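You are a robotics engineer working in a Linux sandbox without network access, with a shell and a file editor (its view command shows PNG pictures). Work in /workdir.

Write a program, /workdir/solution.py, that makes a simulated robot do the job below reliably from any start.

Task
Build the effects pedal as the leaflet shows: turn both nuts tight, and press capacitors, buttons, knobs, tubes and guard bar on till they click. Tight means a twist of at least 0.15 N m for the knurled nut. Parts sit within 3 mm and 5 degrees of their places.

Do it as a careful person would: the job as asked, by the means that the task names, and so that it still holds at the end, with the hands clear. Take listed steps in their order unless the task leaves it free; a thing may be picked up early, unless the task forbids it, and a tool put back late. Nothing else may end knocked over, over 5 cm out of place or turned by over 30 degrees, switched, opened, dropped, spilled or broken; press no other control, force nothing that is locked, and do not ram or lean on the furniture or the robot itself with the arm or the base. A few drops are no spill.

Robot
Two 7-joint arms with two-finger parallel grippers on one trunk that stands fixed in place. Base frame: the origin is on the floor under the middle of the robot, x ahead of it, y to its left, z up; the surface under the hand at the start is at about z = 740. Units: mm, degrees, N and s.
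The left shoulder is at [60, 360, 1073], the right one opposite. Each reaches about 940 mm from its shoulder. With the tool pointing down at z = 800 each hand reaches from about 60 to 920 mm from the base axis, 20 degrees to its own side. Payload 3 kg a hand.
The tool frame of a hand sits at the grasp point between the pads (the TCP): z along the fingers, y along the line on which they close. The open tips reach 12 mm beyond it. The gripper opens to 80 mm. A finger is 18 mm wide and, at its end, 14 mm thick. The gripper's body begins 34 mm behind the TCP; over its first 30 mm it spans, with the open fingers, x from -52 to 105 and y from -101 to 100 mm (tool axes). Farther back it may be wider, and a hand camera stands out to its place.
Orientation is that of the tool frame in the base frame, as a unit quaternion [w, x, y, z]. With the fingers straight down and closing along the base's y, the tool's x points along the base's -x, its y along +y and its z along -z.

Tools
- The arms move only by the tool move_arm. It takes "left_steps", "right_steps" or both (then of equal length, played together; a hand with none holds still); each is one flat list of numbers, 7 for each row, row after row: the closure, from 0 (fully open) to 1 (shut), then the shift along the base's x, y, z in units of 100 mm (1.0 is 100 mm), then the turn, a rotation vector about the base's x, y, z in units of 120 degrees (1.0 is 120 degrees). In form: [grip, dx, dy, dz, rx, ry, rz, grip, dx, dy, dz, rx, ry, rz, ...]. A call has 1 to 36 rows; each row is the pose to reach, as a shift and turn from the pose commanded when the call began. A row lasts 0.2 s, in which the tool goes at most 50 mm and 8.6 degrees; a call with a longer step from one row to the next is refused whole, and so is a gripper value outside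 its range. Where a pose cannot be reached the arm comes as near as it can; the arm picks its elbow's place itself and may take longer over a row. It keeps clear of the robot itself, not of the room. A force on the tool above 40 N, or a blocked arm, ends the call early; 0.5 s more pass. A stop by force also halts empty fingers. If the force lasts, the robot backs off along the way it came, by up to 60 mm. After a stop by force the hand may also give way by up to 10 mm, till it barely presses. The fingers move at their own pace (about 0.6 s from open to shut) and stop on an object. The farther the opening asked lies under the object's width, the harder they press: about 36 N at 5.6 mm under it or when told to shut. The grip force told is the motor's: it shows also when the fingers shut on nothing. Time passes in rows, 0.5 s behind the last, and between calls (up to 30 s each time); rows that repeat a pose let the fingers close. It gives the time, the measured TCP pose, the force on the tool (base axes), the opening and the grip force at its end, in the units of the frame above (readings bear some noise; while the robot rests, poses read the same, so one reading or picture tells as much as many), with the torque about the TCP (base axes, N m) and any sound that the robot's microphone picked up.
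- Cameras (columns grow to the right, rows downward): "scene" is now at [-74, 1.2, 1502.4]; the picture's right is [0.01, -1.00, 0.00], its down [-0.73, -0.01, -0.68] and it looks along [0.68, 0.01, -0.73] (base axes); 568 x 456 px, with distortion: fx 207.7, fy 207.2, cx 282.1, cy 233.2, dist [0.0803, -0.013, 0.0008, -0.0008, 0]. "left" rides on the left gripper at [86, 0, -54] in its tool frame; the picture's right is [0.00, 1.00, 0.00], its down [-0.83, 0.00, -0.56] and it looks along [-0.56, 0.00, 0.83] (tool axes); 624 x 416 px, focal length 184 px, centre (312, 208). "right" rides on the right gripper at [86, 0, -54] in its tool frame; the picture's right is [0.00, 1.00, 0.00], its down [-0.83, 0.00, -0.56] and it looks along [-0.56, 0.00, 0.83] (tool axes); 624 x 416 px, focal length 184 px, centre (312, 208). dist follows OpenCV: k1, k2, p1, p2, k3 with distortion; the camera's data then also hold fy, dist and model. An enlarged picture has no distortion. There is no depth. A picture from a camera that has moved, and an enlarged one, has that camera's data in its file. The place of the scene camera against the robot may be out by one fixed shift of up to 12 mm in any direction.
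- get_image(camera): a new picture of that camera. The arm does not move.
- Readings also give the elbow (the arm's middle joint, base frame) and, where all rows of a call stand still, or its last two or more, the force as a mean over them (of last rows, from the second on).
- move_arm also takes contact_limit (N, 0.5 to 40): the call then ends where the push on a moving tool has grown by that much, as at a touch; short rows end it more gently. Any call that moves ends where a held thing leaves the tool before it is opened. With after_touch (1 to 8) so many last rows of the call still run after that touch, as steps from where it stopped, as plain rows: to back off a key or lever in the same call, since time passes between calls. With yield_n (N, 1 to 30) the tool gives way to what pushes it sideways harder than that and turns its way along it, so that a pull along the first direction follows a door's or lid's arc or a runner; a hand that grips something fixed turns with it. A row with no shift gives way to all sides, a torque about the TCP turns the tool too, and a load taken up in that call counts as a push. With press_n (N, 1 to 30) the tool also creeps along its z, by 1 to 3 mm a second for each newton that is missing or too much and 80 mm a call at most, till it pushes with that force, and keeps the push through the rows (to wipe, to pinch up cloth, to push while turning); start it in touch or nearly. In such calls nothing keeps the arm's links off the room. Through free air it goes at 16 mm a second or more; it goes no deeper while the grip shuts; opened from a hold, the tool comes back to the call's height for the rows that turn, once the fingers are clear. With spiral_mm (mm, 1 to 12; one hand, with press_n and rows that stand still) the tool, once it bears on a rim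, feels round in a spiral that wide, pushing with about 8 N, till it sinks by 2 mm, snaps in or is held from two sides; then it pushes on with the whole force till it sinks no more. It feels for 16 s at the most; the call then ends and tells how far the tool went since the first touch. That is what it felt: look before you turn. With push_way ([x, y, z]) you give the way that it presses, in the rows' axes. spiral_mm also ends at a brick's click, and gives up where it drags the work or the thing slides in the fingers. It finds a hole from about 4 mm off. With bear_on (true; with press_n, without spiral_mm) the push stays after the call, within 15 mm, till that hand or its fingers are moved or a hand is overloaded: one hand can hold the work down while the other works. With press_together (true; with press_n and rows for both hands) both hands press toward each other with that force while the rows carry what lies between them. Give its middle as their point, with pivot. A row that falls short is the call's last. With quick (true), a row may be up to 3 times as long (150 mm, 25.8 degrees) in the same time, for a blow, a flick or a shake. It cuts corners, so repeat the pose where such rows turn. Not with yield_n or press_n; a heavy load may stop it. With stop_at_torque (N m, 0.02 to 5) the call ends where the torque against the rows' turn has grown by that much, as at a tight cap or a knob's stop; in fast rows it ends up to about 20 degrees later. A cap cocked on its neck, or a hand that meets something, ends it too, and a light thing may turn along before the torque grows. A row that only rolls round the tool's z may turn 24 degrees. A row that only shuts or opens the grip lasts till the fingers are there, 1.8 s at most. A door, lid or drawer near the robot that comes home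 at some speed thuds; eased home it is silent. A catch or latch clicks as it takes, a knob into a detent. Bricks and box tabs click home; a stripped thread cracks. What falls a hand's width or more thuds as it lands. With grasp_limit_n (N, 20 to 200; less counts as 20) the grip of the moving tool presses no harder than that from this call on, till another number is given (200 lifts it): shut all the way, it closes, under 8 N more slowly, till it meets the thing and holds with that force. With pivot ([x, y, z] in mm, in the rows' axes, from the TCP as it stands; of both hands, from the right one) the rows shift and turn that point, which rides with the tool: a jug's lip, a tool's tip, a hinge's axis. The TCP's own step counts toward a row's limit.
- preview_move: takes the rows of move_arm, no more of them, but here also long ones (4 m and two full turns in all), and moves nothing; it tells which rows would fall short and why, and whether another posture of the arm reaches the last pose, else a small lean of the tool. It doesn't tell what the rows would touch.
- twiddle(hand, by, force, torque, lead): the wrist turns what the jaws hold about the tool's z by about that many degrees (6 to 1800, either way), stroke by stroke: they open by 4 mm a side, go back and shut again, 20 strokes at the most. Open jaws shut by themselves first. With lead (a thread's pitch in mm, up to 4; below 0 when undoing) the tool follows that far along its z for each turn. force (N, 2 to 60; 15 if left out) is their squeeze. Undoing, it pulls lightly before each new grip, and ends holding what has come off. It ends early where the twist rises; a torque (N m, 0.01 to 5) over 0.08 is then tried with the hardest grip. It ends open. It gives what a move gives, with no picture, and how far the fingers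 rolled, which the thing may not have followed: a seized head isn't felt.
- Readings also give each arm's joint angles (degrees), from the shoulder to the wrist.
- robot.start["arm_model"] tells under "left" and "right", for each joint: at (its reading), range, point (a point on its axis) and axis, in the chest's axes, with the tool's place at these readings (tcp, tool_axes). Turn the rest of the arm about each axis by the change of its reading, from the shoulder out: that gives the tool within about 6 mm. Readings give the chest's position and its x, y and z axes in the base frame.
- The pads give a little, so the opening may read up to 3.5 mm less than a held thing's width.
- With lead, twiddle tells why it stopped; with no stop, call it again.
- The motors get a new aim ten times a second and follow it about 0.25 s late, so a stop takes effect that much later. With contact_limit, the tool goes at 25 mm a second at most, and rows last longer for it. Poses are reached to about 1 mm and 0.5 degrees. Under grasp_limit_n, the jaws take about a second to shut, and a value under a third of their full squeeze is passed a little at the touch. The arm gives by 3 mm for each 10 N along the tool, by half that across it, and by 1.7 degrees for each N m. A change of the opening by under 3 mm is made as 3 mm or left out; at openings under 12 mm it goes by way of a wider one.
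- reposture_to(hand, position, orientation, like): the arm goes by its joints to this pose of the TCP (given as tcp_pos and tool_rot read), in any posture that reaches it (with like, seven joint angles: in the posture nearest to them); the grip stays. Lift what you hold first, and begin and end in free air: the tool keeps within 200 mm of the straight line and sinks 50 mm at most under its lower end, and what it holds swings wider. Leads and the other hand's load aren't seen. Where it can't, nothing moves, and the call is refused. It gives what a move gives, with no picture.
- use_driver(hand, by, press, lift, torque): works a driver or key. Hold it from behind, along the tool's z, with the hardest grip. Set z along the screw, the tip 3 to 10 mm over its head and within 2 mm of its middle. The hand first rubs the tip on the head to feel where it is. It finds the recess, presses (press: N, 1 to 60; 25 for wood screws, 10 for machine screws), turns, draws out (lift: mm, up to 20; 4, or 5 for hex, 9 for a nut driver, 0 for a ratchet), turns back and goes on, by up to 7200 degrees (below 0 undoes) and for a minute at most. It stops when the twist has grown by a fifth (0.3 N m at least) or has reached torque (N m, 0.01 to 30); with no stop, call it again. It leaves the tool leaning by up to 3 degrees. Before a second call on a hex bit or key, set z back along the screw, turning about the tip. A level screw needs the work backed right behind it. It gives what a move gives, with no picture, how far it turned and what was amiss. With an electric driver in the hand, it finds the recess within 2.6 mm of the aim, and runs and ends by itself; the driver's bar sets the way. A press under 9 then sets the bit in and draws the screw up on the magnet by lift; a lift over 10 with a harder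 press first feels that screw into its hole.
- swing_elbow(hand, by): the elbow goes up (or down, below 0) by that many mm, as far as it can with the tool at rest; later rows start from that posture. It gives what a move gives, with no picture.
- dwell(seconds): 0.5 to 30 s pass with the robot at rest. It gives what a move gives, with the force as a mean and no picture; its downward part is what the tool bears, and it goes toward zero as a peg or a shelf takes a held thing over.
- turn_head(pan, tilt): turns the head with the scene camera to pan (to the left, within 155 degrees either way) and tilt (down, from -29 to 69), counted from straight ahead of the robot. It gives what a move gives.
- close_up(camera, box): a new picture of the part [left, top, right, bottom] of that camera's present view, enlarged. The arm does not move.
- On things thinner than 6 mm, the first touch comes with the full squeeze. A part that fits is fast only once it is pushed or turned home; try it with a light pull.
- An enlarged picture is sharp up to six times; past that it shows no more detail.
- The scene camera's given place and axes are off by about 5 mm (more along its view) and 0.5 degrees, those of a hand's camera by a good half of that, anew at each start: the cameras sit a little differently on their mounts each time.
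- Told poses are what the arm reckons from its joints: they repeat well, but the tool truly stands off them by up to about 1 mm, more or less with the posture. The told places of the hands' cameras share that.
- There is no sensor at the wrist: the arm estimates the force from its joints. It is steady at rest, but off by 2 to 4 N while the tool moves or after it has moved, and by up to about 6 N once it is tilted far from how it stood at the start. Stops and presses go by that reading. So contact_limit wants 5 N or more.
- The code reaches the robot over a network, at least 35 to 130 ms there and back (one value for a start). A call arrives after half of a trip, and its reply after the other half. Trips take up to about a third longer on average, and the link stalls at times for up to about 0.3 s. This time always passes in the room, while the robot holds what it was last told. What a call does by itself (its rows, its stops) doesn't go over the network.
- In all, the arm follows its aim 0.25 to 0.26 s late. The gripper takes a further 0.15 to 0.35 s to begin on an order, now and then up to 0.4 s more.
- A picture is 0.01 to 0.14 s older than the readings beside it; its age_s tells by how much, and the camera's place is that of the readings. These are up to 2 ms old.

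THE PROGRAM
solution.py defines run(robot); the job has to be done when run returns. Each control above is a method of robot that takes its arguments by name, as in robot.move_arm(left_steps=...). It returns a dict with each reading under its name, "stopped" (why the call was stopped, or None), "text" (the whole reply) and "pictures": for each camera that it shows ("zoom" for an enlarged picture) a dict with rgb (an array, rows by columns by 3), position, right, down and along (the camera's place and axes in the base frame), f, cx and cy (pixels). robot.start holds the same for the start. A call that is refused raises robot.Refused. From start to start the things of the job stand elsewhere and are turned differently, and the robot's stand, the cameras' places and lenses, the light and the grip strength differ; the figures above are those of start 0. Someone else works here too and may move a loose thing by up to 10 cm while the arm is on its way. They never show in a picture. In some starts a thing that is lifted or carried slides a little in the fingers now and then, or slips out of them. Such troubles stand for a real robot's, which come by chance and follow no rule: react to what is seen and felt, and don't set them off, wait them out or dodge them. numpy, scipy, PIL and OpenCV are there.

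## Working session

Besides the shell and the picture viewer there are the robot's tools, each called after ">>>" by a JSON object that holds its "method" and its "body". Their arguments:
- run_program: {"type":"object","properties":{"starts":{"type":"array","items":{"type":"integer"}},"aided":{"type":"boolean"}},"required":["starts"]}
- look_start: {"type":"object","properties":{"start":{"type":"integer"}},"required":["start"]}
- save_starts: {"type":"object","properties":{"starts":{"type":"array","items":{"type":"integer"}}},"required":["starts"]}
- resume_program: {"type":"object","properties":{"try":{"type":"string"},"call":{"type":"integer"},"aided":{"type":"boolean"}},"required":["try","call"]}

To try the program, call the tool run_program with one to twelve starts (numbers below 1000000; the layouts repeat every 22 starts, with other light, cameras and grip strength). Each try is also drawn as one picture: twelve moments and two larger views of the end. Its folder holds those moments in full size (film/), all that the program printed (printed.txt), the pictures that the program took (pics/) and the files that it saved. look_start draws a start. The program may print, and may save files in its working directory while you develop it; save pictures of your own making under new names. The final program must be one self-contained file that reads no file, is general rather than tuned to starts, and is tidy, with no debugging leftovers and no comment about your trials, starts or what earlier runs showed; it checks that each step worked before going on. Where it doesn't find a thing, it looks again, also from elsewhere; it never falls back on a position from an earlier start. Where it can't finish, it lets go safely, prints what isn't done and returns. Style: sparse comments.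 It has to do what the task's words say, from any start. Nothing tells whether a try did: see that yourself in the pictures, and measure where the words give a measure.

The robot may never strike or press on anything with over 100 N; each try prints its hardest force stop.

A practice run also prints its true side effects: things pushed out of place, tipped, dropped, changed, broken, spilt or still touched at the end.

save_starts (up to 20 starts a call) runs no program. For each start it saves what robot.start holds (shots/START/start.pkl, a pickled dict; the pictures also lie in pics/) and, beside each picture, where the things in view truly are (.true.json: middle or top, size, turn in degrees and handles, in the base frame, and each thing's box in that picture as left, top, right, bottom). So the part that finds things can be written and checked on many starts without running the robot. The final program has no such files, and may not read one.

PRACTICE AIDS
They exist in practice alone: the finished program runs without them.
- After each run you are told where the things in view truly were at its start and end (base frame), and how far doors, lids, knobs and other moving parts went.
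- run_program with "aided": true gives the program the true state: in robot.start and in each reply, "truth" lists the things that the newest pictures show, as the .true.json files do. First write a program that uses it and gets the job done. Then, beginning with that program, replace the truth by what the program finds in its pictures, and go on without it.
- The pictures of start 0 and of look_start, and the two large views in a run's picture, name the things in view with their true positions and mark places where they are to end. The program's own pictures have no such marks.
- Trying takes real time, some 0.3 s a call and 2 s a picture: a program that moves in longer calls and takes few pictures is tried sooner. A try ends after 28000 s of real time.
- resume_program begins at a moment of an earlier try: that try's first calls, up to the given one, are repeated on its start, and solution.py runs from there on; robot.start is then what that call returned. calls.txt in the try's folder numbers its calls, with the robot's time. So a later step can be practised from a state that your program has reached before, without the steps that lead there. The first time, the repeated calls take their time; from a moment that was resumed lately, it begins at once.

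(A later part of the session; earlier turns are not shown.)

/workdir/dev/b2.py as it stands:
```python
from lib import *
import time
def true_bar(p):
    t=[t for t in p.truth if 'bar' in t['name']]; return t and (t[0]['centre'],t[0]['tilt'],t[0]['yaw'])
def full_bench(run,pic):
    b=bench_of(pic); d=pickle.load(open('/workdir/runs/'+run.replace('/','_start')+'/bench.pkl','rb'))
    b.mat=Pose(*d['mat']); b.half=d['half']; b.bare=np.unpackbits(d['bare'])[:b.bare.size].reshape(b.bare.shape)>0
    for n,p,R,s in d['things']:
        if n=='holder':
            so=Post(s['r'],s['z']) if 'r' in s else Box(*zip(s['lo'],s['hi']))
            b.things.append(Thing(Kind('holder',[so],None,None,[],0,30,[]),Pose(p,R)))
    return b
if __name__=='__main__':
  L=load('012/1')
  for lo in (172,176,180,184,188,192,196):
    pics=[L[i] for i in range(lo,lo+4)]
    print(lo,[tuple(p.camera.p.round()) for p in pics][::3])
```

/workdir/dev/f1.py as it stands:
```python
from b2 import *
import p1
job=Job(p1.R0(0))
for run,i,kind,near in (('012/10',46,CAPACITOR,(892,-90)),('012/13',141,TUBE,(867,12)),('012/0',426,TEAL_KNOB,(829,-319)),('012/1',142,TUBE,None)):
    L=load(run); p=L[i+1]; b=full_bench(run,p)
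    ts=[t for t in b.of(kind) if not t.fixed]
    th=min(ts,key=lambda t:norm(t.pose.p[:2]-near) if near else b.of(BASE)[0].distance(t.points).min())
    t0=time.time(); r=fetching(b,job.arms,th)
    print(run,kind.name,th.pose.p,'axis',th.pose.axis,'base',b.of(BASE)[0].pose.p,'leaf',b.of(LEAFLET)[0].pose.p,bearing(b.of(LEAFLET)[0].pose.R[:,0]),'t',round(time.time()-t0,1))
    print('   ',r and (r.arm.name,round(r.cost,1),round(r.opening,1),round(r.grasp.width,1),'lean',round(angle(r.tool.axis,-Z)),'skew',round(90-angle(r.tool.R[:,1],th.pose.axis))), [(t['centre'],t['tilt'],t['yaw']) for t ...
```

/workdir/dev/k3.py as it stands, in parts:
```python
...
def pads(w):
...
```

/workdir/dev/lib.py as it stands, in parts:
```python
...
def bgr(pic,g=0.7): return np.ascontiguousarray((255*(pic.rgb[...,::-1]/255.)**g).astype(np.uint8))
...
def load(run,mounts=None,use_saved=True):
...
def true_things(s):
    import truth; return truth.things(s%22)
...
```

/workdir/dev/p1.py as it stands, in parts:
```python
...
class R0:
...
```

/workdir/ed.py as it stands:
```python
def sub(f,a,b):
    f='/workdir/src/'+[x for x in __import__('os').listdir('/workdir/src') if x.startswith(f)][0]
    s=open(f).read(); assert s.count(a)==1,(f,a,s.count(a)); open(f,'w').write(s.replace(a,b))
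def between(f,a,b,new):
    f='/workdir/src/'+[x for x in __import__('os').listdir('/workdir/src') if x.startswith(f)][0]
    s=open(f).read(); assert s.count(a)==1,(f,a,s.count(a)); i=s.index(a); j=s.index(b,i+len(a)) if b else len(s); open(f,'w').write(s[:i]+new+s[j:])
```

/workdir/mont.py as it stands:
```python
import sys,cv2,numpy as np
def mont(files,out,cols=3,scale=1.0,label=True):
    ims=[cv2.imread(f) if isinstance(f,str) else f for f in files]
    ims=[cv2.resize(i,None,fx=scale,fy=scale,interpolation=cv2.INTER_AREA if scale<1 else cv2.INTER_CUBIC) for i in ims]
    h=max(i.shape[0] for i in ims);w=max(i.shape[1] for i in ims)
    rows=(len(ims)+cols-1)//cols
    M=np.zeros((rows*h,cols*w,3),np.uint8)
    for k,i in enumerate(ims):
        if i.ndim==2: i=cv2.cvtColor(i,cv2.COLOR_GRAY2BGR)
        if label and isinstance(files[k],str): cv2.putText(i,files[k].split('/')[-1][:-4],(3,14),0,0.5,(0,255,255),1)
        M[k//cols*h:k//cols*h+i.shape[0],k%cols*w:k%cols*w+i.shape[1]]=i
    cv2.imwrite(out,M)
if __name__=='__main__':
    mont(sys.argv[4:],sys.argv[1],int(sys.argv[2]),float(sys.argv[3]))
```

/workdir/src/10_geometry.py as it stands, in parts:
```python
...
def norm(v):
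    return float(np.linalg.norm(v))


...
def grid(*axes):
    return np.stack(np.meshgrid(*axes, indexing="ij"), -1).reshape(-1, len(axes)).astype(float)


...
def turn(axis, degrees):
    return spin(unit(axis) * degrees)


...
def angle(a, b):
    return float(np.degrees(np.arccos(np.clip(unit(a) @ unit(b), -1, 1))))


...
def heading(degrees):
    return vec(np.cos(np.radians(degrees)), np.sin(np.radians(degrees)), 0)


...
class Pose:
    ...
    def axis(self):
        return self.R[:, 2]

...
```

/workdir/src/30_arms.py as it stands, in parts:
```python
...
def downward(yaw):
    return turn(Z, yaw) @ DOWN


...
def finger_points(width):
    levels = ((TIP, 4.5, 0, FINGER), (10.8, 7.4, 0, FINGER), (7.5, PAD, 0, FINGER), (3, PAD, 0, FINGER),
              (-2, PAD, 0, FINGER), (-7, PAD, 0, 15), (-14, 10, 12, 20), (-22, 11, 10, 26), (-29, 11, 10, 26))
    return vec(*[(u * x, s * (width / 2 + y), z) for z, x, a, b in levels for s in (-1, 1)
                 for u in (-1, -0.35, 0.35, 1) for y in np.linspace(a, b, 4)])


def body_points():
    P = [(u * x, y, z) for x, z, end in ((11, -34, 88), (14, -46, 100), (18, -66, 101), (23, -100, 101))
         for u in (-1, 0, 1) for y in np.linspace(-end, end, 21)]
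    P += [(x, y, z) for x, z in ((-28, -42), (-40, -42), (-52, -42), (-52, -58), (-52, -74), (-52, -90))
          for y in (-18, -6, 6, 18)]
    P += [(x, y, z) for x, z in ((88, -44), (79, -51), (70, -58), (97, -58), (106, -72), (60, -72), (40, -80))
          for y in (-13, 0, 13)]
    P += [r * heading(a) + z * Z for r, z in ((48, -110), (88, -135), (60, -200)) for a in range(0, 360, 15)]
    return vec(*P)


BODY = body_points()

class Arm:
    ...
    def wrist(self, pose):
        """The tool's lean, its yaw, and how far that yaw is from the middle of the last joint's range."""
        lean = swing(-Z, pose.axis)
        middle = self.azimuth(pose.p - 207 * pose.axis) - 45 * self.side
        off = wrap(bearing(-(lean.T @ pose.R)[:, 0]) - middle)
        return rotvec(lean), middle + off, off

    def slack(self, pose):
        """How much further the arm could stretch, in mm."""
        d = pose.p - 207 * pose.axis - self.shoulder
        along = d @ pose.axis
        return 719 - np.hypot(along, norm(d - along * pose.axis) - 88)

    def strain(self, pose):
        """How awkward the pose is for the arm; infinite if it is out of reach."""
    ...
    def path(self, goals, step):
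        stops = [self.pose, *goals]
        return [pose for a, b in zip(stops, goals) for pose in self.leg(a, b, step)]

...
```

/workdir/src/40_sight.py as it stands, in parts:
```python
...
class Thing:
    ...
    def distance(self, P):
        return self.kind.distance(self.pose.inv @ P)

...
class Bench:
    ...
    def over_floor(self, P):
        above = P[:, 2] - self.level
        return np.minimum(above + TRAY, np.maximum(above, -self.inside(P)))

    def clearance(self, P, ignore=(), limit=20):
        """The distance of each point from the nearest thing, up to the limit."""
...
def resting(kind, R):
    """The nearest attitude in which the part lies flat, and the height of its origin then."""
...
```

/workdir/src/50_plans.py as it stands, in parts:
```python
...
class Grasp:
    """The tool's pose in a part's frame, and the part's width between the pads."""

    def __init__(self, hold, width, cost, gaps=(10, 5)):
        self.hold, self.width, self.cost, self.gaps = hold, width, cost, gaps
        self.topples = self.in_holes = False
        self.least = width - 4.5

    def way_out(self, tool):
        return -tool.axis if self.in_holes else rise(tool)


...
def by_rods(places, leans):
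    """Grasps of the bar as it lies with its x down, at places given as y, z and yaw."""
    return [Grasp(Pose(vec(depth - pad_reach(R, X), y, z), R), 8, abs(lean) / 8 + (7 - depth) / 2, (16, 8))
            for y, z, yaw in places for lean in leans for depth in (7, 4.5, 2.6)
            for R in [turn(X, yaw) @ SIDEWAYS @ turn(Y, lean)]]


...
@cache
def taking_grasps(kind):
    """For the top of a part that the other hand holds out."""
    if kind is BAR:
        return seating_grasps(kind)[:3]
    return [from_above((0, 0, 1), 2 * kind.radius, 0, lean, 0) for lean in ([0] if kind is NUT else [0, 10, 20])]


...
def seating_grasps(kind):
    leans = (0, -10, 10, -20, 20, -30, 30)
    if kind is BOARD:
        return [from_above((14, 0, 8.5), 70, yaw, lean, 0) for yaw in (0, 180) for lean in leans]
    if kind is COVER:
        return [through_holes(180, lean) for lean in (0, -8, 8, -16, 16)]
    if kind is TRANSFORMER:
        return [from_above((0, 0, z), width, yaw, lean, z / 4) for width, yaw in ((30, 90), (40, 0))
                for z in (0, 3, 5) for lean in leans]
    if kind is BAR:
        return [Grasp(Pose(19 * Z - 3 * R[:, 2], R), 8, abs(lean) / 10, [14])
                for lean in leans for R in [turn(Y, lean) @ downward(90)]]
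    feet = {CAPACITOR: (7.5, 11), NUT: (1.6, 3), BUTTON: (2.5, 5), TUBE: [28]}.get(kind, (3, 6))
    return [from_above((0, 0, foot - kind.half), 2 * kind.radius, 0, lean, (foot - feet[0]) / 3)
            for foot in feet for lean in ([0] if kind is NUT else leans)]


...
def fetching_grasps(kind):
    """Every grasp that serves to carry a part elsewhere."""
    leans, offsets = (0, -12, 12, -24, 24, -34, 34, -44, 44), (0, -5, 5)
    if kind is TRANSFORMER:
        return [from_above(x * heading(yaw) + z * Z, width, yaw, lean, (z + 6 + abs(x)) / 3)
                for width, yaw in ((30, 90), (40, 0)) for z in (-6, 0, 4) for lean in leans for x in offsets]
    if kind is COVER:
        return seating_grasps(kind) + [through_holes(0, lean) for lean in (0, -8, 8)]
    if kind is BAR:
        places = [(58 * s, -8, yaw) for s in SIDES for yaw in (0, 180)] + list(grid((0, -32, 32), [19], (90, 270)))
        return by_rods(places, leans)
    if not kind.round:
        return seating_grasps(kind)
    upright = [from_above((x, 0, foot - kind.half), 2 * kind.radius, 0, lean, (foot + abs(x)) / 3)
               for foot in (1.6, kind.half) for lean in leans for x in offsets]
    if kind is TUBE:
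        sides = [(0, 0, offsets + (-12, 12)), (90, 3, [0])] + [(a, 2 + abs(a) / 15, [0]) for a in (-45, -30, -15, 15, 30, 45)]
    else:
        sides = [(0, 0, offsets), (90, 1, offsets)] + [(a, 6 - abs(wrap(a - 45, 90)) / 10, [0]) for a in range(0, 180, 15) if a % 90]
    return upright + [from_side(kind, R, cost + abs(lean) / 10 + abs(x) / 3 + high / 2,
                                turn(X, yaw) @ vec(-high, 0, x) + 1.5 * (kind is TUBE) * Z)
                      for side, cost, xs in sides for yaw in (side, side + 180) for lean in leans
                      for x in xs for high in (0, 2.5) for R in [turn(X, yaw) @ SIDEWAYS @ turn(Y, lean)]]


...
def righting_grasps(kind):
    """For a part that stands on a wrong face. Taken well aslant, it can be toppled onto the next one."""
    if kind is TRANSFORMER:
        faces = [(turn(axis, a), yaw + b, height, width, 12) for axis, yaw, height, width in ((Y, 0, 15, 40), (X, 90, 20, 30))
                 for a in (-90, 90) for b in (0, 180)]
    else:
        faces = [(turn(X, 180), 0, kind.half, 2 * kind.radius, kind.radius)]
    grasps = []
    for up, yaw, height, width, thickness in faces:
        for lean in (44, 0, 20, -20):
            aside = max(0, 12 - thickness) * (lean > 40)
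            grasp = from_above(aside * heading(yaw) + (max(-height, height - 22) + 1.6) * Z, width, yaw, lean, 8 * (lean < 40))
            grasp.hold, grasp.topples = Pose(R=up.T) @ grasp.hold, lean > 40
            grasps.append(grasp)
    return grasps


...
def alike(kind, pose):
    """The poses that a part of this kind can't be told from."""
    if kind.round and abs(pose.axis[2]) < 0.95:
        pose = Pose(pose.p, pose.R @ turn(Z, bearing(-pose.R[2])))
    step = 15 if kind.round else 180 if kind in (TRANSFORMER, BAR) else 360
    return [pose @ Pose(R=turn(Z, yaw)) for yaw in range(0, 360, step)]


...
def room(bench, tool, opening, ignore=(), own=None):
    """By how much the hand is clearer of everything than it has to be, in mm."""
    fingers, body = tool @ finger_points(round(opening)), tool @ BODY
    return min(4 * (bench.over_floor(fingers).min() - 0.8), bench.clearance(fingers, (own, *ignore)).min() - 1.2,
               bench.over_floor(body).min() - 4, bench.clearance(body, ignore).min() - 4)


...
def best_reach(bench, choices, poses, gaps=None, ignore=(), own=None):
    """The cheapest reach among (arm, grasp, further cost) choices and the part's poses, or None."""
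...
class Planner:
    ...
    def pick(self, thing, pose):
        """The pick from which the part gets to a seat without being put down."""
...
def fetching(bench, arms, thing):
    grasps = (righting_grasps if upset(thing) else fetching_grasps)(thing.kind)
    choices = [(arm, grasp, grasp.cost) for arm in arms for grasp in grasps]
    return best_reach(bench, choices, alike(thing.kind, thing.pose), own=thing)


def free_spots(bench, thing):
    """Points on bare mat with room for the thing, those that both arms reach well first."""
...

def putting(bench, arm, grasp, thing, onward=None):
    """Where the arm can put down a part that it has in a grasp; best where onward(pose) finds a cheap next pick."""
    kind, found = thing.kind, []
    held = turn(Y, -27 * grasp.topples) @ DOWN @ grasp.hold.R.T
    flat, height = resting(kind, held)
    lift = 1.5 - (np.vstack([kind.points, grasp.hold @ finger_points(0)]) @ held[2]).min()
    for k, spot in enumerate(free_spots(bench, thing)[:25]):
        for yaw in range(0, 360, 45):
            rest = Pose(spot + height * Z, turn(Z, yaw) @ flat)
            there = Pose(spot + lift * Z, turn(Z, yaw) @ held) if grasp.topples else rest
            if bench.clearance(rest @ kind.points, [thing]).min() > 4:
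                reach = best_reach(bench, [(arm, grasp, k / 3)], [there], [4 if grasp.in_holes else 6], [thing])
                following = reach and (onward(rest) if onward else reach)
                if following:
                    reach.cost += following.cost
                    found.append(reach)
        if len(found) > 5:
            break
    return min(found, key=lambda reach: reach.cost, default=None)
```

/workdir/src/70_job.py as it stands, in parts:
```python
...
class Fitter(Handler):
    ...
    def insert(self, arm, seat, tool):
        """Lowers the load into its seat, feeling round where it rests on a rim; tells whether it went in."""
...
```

```bash
cd /workdir/dev; cat > f2.py <<'E'
from b2 import *
import p1
job=Job(p1.R0(0)); ims=[]
def parts(b,tool,op,own):
    f,bd=tool@finger_points(round(op)),tool@BODY
    d={'ff':4*(b.over_floor(f).min()-.8),'bf':b.over_floor(bd).min()-4}
    for t in b.things:
        if t is not own: d['f:'+t.kind.name]=t.distance(f).min()-1.2
        d['b:'+t.kind.name]=t.distance(bd).min()-4
    return {k:round(float(v),1) for k,v in d.items() if v<1}
for run,i,kind,near in (('012/10',46,CAPACITOR,(892,-90)),('012/13',141,TUBE,(867,12)),('012/1',142,TUBE,None)):
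    L=load(run); p=L[i+1]; b=full_bench(run,p)
    ts=[t for t in b.of(kind) if not t.fixed]
    th=min(ts,key=lambda t:norm(t.pose.p[:2]-near) if near else b.of(BASE)[0].distance(t.points).min())
    res=[]
    for arm in job.arms:
        for g in fetching_grasps(kind):
            for pose in alike(kind,th.pose):
                if pose.R[2]@g.hold.axis<-0.6:
                    tool=pose@g.hold; sl=arm.slack(tool)
                    if sl>-25 and b.over_floor(tool@finger_points(round(g.width+5))).min()>0.8: res.append((room(b,tool,g.width+5,(),th),sl,arm,tool,g))
    for name,sel in (('reach',[r for r in res if np.isfinite(r[2].strain(r[3]))]),('any',res)):
        for r in sorted(sel,key=lambda r:-r[0])[:2]:
            tool=r[3]; print(run,name,r[2].name,'room',round(r[0],1),'slack',round(r[1]),'twist',round(r[2].wrist(tool)[2]),'axis',tool.axis,'x',tool.R[:,0],'skew',round(90-angle(tool.R[:,1],th.pose.axis)),parts(b,tool,r[4].width+5,th))
    q=L[i]; ims.append(cv2.resize(bgr(q),(500,333)))
cv2.imwrite('/tmp/a.png',np.hstack(ims))
E
python f2.py
```

```text
012/10 reach right room -4.9 slack 6 twist 147 axis [ 0.49  0.26 -0.83] x [0.73 0.4  0.55] skew -30 {'b:guard bar': -4.9}
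012/10 reach right room -4.9 slack 6 twist -33 axis [ 0.49  0.26 -0.83] x [-0.73 -0.4  -0.55] skew 30 {'bf': -1.3, 'b:guard bar': -4.9}
012/10 any right room 3.7 slack -12 twist -66 axis [ 0.4  -0.02 -0.92] x [-0.92  0.02 -0.4 ] skew 60 {}
012/10 any right room 2.4 slack -9 twist -50 axis [ 0.39  0.09 -0.92] x [-0.89 -0.22 -0.4 ] skew 45 {}
012/13 reach left room -16.7 slack 8 twist 19 axis [ 0.45 -0.44 -0.78] x [-0.54  0.56 -0.63] skew -90 {'bf': -8.6, 'b:base': -0.8, 'b:circuit board': -4.4, 'f:cover': -13.4, 'b:cover': -16.7, 'b:yellow knob': -9.0}
012/13 reach left room -19.1 slack 11 twist 19 axis [ 0.48 -0.47 -0.74] x [-0.52  0.53 -0.67] skew -90 {'bf': -14.3, 'b:base': -0.4, 'b:circuit board': -4.6, 'f:cover': -15.1, 'b:cover': -19.1, 'b:yellow knob': -5.3}
012/13 any left room -9.3 slack -25 twist 21 axis [ 0.22 -0.21 -0.95] x [-0.67  0.68 -0.31] skew -90 {'b:circuit board': -1.0, 'f:cover': -9.3, 'b:cover': -8.0}
012/13 any left room -9.4 slack -15 twist 21 axis [ 0.29 -0.28 -0.91] x [-0.64  0.65 -0.41] skew -90 {'b:circuit board': -2.3, 'f:cover': -8.6, 'b:cover': -9.4, 'b:yellow knob': -0.9}
012/1 reach left room -0.7 slack 302 twist -121 axis [ 0.21 -0.09 -0.97] x [ 0.92 -0.31  0.22] skew -45 {'f:cover': -0.7}
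012/1 reach right room -0.7 slack 181 twist 68 axis [ 0.21 -0.09 -0.97] x [ 0.92 -0.31  0.22] skew -45 {'f:cover': -0.7}
012/1 any left room -0.7 slack 302 twist -121 axis [ 0.21 -0.09 -0.97] x [ 0.92 -0.31  0.22] skew -45 {'f:cover': -0.7}
012/1 any right room -0.7 slack 181 twist 68 axis [ 0.21 -0.09 -0.97] x [ 0.92 -0.31  0.22] skew -45 {'f:cover': -0.7}
```

View /tmp/a.png

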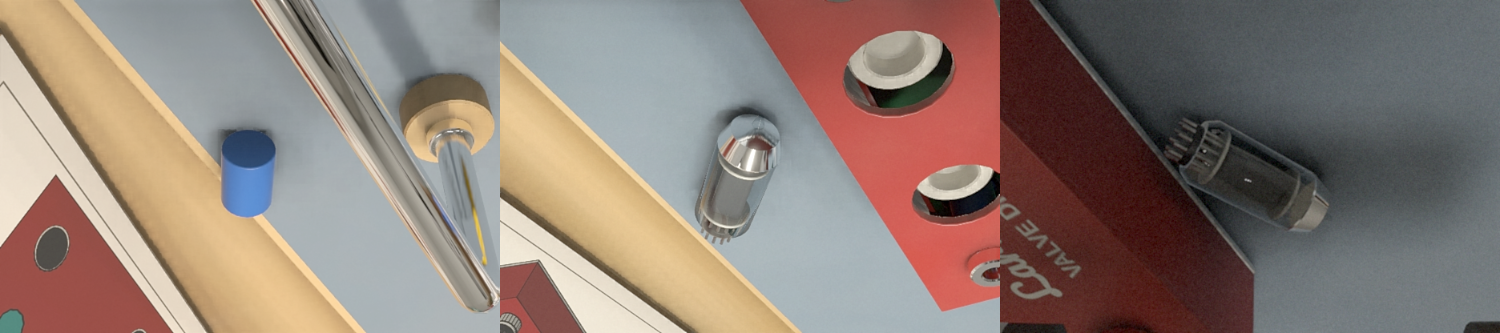

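```bash
cd /workdir/dev; cat > m1.py <<'E'
from lib import *
for s in (0,1,5,9,10,12,13,14,16,17):
    idx=pickle.load(open(f'/workdir/runs/012_start{s}/index.pkl','rb')); T0=true_things(s); out=[]; seen=set()
    known=[(t['name'],np.array(t['centre'])) for t in T0]; held=set()
    for i,e in enumerate(idx):
        for l in e['loads']:
            if l: held.add(l[0].split()[-1])
        for t in e['truth'] or []:
            c=np.array(t['centre'])
            if not any(n==t['name'] and norm(c-p)<12 for n,p in known):
                known.append((t['name'],c))
                if t['name'].split()[-1] not in held: 
                    o=min([p for n,p in known[:len(T0)] if n==t['name']],key=lambda p:norm(p-c))
                    out.append((i,t['name'],o.tolist(),c.tolist()))
    print(s,out)
print([t['centre'] for t in true_things(10) if 'capac' in t['name']])
E
python m1.py
```

```text
Traceback (most recent call last):
  File "/workdir/dev/m1.py", line 13, in <module>
    o=min([p for n,p in known[:len(T0)] if n==t['name']],key=lambda p:norm(p-c))
ValueError: min() iterable argument is empty
```

```bash
cd /workdir/dev; sed -i "s/if n==t\['name'\]\],key=lambda p:norm(p-c))/if n==t['name']] or [c*0],key=lambda p:norm(p-c))/; s/if t\['name'\].split()\[-1\] not in held: /if t['name'].split()[-1] not in held and 'leaflet' not in t['name']:/" m1.py; python m1.py
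```

```text
0 [(17, 'pedal kit board', [0.0, -0.0, 0.0], [635.0, -60.0, 749.0]), (72, 'pedal base', [655.0, -60.0, 783.0], [667.0, -60.0, 783.0]), (115, 'teal t-shirt', [0.0, 0.0, 0.0], [929.0, 432.0, 783.0]), (119, 'red plug', [0.0, -0.0, 0.0], [921.0, -442.0, 746.0]), (227, 'cream knob', [481.0, -246.0, 757.0], [526.0, -301.0, 757.0])]
1 [(79, 'teal t-shirt', [0.0, 0.0, 0.0], [879.0, 532.0, 783.0]), (164, 'red plug', [0.0, -0.0, 0.0], [871.0, -342.0, 746.0]), (166, 'guard bar', [690.0, -190.0, 783.0], [660.0, -192.0, 759.0])]
5 [(86, 'teal t-shirt', [0.0, 0.0, 0.0], [979.0, 482.0, 783.0]), (90, 'red plug', [0.0, -0.0, 0.0], [971.0, -392.0, 746.0]), (218, 'pedal base', [705.0, -10.0, 783.0], [691.0, -11.0, 783.0])]
9 [(6, 'purple plug', [0.0, -0.0, 0.0], [721.0, -567.0, 746.0]), (11, 'teal t-shirt', [0.0, 0.0, 0.0], [729.0, 482.0, 783.0]), (69, 'pedal base', [455.0, -10.0, 783.0], [440.0, -12.0, 783.0])]
10 [(18, 'pedal kit board', [0.0, 0.0, 0.0], [735.0, 90.0, 749.0]), (46, 'red plug', [0.0, -0.0, 0.0], [1021.0, -292.0, 746.0])]
12 [(17, 'pedal kit board', [0.0, -0.0, 0.0], [735.0, -10.0, 749.0]), (18, 'circuit board', [625.0, 224.0, 770.0], [664.0, 123.0, 784.0]), (41, 'red plug', [0.0, -0.0, 0.0], [1021.0, -392.0, 746.0]), (43, 'blue capacitor', [662.0, -117.0, 756.0], [638.0, -29.0, 756.0])]
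13 [(17, 'amplifier tube', [862.0, -57.0, 759.0], [866.0, 12.0, 759.0]), (28, 'pedal kit board', [0.0, -0.0, 0.0], [735.0, -10.0, 749.0]), (90, 'red plug', [0.0, -0.0, 0.0], [1021.0, -392.0, 746.0])]
14 [(25, 'transformer', [426.0, 60.0, 761.0], [439.0, 55.0, 761.0]), (92, 'pedal base', [605.0, -10.0, 783.0], [593.0, -12.0, 783.0]), (148, 'pedal base', [605.0, -10.0, 783.0], [585.0, -21.0, 783.0])]
16 [(18, 'pedal kit board', [0.0, 0.0, 0.0], [685.0, 40.0, 749.0]), (136, 'red plug', [0.0, -0.0, 0.0], [971.0, -342.0, 746.0])]
17 [(16, 'pedal kit board', [0.0, 0.0, 0.0], [685.0, 40.0, 749.0]), (133, 'red plug', [0.0, -0.0, 0.0], [971.0, -342.0, 746.0])]
[[658.0, 90.0, 756.0], [892.0, -90.0, 756.0]]
```

```bash
cd /workdir; cat > /tmp/e6.py <<'E'
import sys; sys.path.insert(0,'/workdir')
from ed import *
between('30','def body_points():','BODY = body_points()','''def body_points():
    levels = ((11, -34, 88), (14, -46, 100), (16, -56, 101), (18, -66, 101), (20, -78, 101), (22, -89, 101), (23, -100, 101))
    P = [(s * x, y, z) for x, z, end in levels for s in (-1, 1) for y in np.linspace(-end, end, 19)]
    P += [(0, y, -34) for y in np.linspace(-88, 88, 19)] + [(0, s * end, z) for _, z, end in levels for s in (-1, 1)]
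    P += list(grid((-28, -40, -52), (-18, -6, 6, 18), (-42, -58, -74, -90)))
    P += [(x, y, z) for x, z in ((88, -44), (79, -51), (70, -58), (97, -58), (84, -66), (106, -72), (60, -72), (48, -77), (36, -82))
          for y in (-13, 0, 13)]
    P += [r * heading(a) + z * Z for r, z in ((48, -110), (88, -135), (60, -200)) for a in range(0, 360, 15)]
    return vec(*P)


''')
sub('50','''        self.topples = self.in_holes = False
''','''        self.tipped, self.in_holes = None, False
''')
sub('50','''    """The tool's pose in a part's frame, and the part's width between the pads."""
''','''    """The tool's pose in a part's frame, and the part's width between the pads.
    Tipped is how the tool leans when it lets go, if the part is to topple then."""
''')
sub('50','''@cache
def taking_grasps''','''def over_bar(lean, cost):
    R = turn(Y, lean) @ downward(90)
    return Grasp(Pose(19 * Z - 3 * R[:, 2], R), 8, cost, [14])


@cache
def taking_grasps''')
between('50','''        return [Grasp(Pose(19 * Z - 3 * R[:, 2], R), 8, abs(lean) / 10, [14])''','    feet =','''        return [over_bar(lean, abs(lean) / 10) for lean in leans]
''')
sub('50','''        return by_rods(places, leans)
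''','''        upright = [over_bar(lean, 6 - abs(lean) / 10) for lean in (-42, -30, -18, 18, 30, 42)]
        for grasp in upright:
            grasp.tipped = turn(X, 46 * np.sign(grasp.hold.axis[0]))
        return upright + by_rods(places, leans)
''')
sub('50','''        sides = [(0, 0, offsets + (-12, 12)), (90, 3, [0])] + [(a, 2 + abs(a) / 15, [0]) for a in (-45, -30, -15, 15, 30, 45)]
''','''        sides = [(0, 0, offsets + (-12, 12)), (90, 3, [0])]
        sides += [(s * a, 2 + a / 15, (0, -7, 7)) for a in (15, 30, 45) for s in SIDES]
''')
sub('50','''                                turn(X, yaw) @ vec(-high, 0, x) + 1.5 * (kind is TUBE) * Z)''',
'''                                vec(-high, 0, x + 1.5) if kind is TUBE else turn(X, yaw) @ vec(-high, 0, x))''')
sub('50','''            grasp.hold, grasp.topples = Pose(R=up.T) @ grasp.hold, lean > 40
''','''            grasp.hold, grasp.tipped = Pose(R=up.T) @ grasp.hold, turn(Y, -27) if lean > 40 else None
''')
between('50','def putting(',None,'''def putting(bench, arm, grasp, thing, onward=None):
    """Where the arm can put down a part that it has in a grasp; best where onward(pose) finds a cheap next pick."""
    kind, found, topples = thing.kind, [], grasp.tipped is not None
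    held = (grasp.tipped @ DOWN if topples else DOWN) @ grasp.hold.R.T
    flat, height = resting(kind, held)
    lift = 1.5 - (np.vstack([kind.points, grasp.hold @ finger_points(round(grasp.width) + 8)]) @ held[2]).min()
    for k, spot in enumerate(free_spots(bench, thing)[:25]):
        for yaw in range(0, 360, 45):
            rest = Pose(spot + height * Z, turn(Z, yaw) @ flat)
            there = Pose(spot + lift * Z, turn(Z, yaw) @ held) if topples else rest
            if bench.clearance(rest @ kind.points, [thing]).min() > 4:
                reach = best_reach(bench, [(arm, grasp, k / 3)], [there], [4 if grasp.in_holes else 6], [thing])
                following = reach and (onward(rest) if onward else reach)
                if following:
                    reach.cost += following.cost
                    found.append(reach)
        if len(found) > 5:
            break
    return min(found, key=lambda reach: reach.cost, default=None)
''')
E
python /tmp/e6.py; cd dev; python f1.py; cat > f3.py <<'E'
from b2 import *
import p1
job=Job(p1.R0(0))
p=load('012/10')[47]; b=full_bench('012/10',p); bar=b.of(BAR)[0]; print(bar.pose.p)
for g in fetching_grasps(BAR)[:6]:
    held=g.tipped@DOWN@g.hold.R.T; print(g.hold.axis,'bar tilt',angle(held[:,2],Z))
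r=fetching(b,job.arms,bar); print(r.arm.name,r.cost,r.tool.axis)
t0=time.time(); s=putting(b,r.arm,r.grasp,bar); print(s.pose.p,s.pose.axis,s.tool.axis,s.cost,time.time()-t0)
E
python f3.py
```

```text
012/10 capacitor [891.81 -89.73 756.  ] axis [ 0.52  0.85 -0.01] base [757.01  91.2  748.91] leaf [970.19  52.43 740.2 ] -11.201532995790698 t 0.9
    None [([892.0, -90.0, 756.0], 90, -31.0)]
012/13 tube [866.92  12.   759.84] axis [-0.71 -0.7  -0.01] base [754.76 -12.37 749.81] leaf [959.6    5.66 740.61] 1.9947463131123664 t 4.3
    None [([867.0, 12.0, 759.0], 92, -45.0)]
012/0 teal knob [ 829.22 -319.32  749.65] axis [ 0.99 -0.16  0.  ] base [667.74 -60.41 749.9 ] leaf [ 851.4  -113.49  740.45] -1.2835580552802914 t 2.9
    ('right', np.float64(11.1), np.float64(35.5), np.float64(25.5), 'lean', 12, 'skew', -45) [([829.0, -319.0, 749.0], 86, -103.0)]
012/1 tube [511.46  80.17 759.35] axis [-0.44  0.9  -0.02] base [595.67  41.44 749.15] leaf [819.73  89.85 740.23] -0.7907188388555064 t 31.1
    ('left', np.float64(12.6), np.float64(56.6), np.float64(46.6), 'lean', 25, 'skew', 45) [([511.0, 81.0, 759.0], 92, -154.0)]
[ 839.58 -140.32  792.12]
[ 0.67  0.   -0.74] bar tilt 87.99999999991599
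[ 0.5   0.   -0.87] bar tilt 75.99999999995256
[ 0.31  0.   -0.95] bar tilt 63.9999999999919
[-0.31  0.   -0.95] bar tilt 63.9999999999919
[-0.5   0.   -0.87] bar tilt 75.99999999995256
[-0.67  0.   -0.74] bar tilt 87.99999999991599
right 3.240721331325707 [ 0.67 -0.   -0.74]Traceback (most recent call last):
  File "/workdir/dev/f3.py", line 8, in <module>
    t0=time.time(); s=putting(b,r.arm,r.grasp,bar); print(s.pose.p,s.pose.axis,s.tool.axis,s.cost,time.time()-t0)
                                                          ^^^^^^
AttributeError: 'NoneType' object has no attribute 'pose'
```

```bash
cd /workdir; sed -i 's/grasp.tipped = turn(X, 46 \* np.sign/grasp.tipped = turn(X, 30 * np.sign/' src/50_plans.py; cd dev; python f3.py
```

```text
[ 839.58 -140.32  792.12]
[ 0.67  0.   -0.74] bar tilt 71.99999999996521
[ 0.5   0.   -0.87] bar tilt 60.00000000000617
[ 0.31  0.   -0.95] bar tilt 48.000000000055195
[-0.31  0.   -0.95] bar tilt 48.000000000055195
[-0.5   0.   -0.87] bar tilt 60.00000000000617
[-0.67  0.   -0.74] bar tilt 71.99999999996521
right 3.240721331325707 [ 0.67 -0.   -0.74]
[ 762.01 -158.8   766.87] [-0.67 -0.67  0.31] [ 0.35  0.35 -0.87] 2.144206350895641 0.08054828643798828
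```

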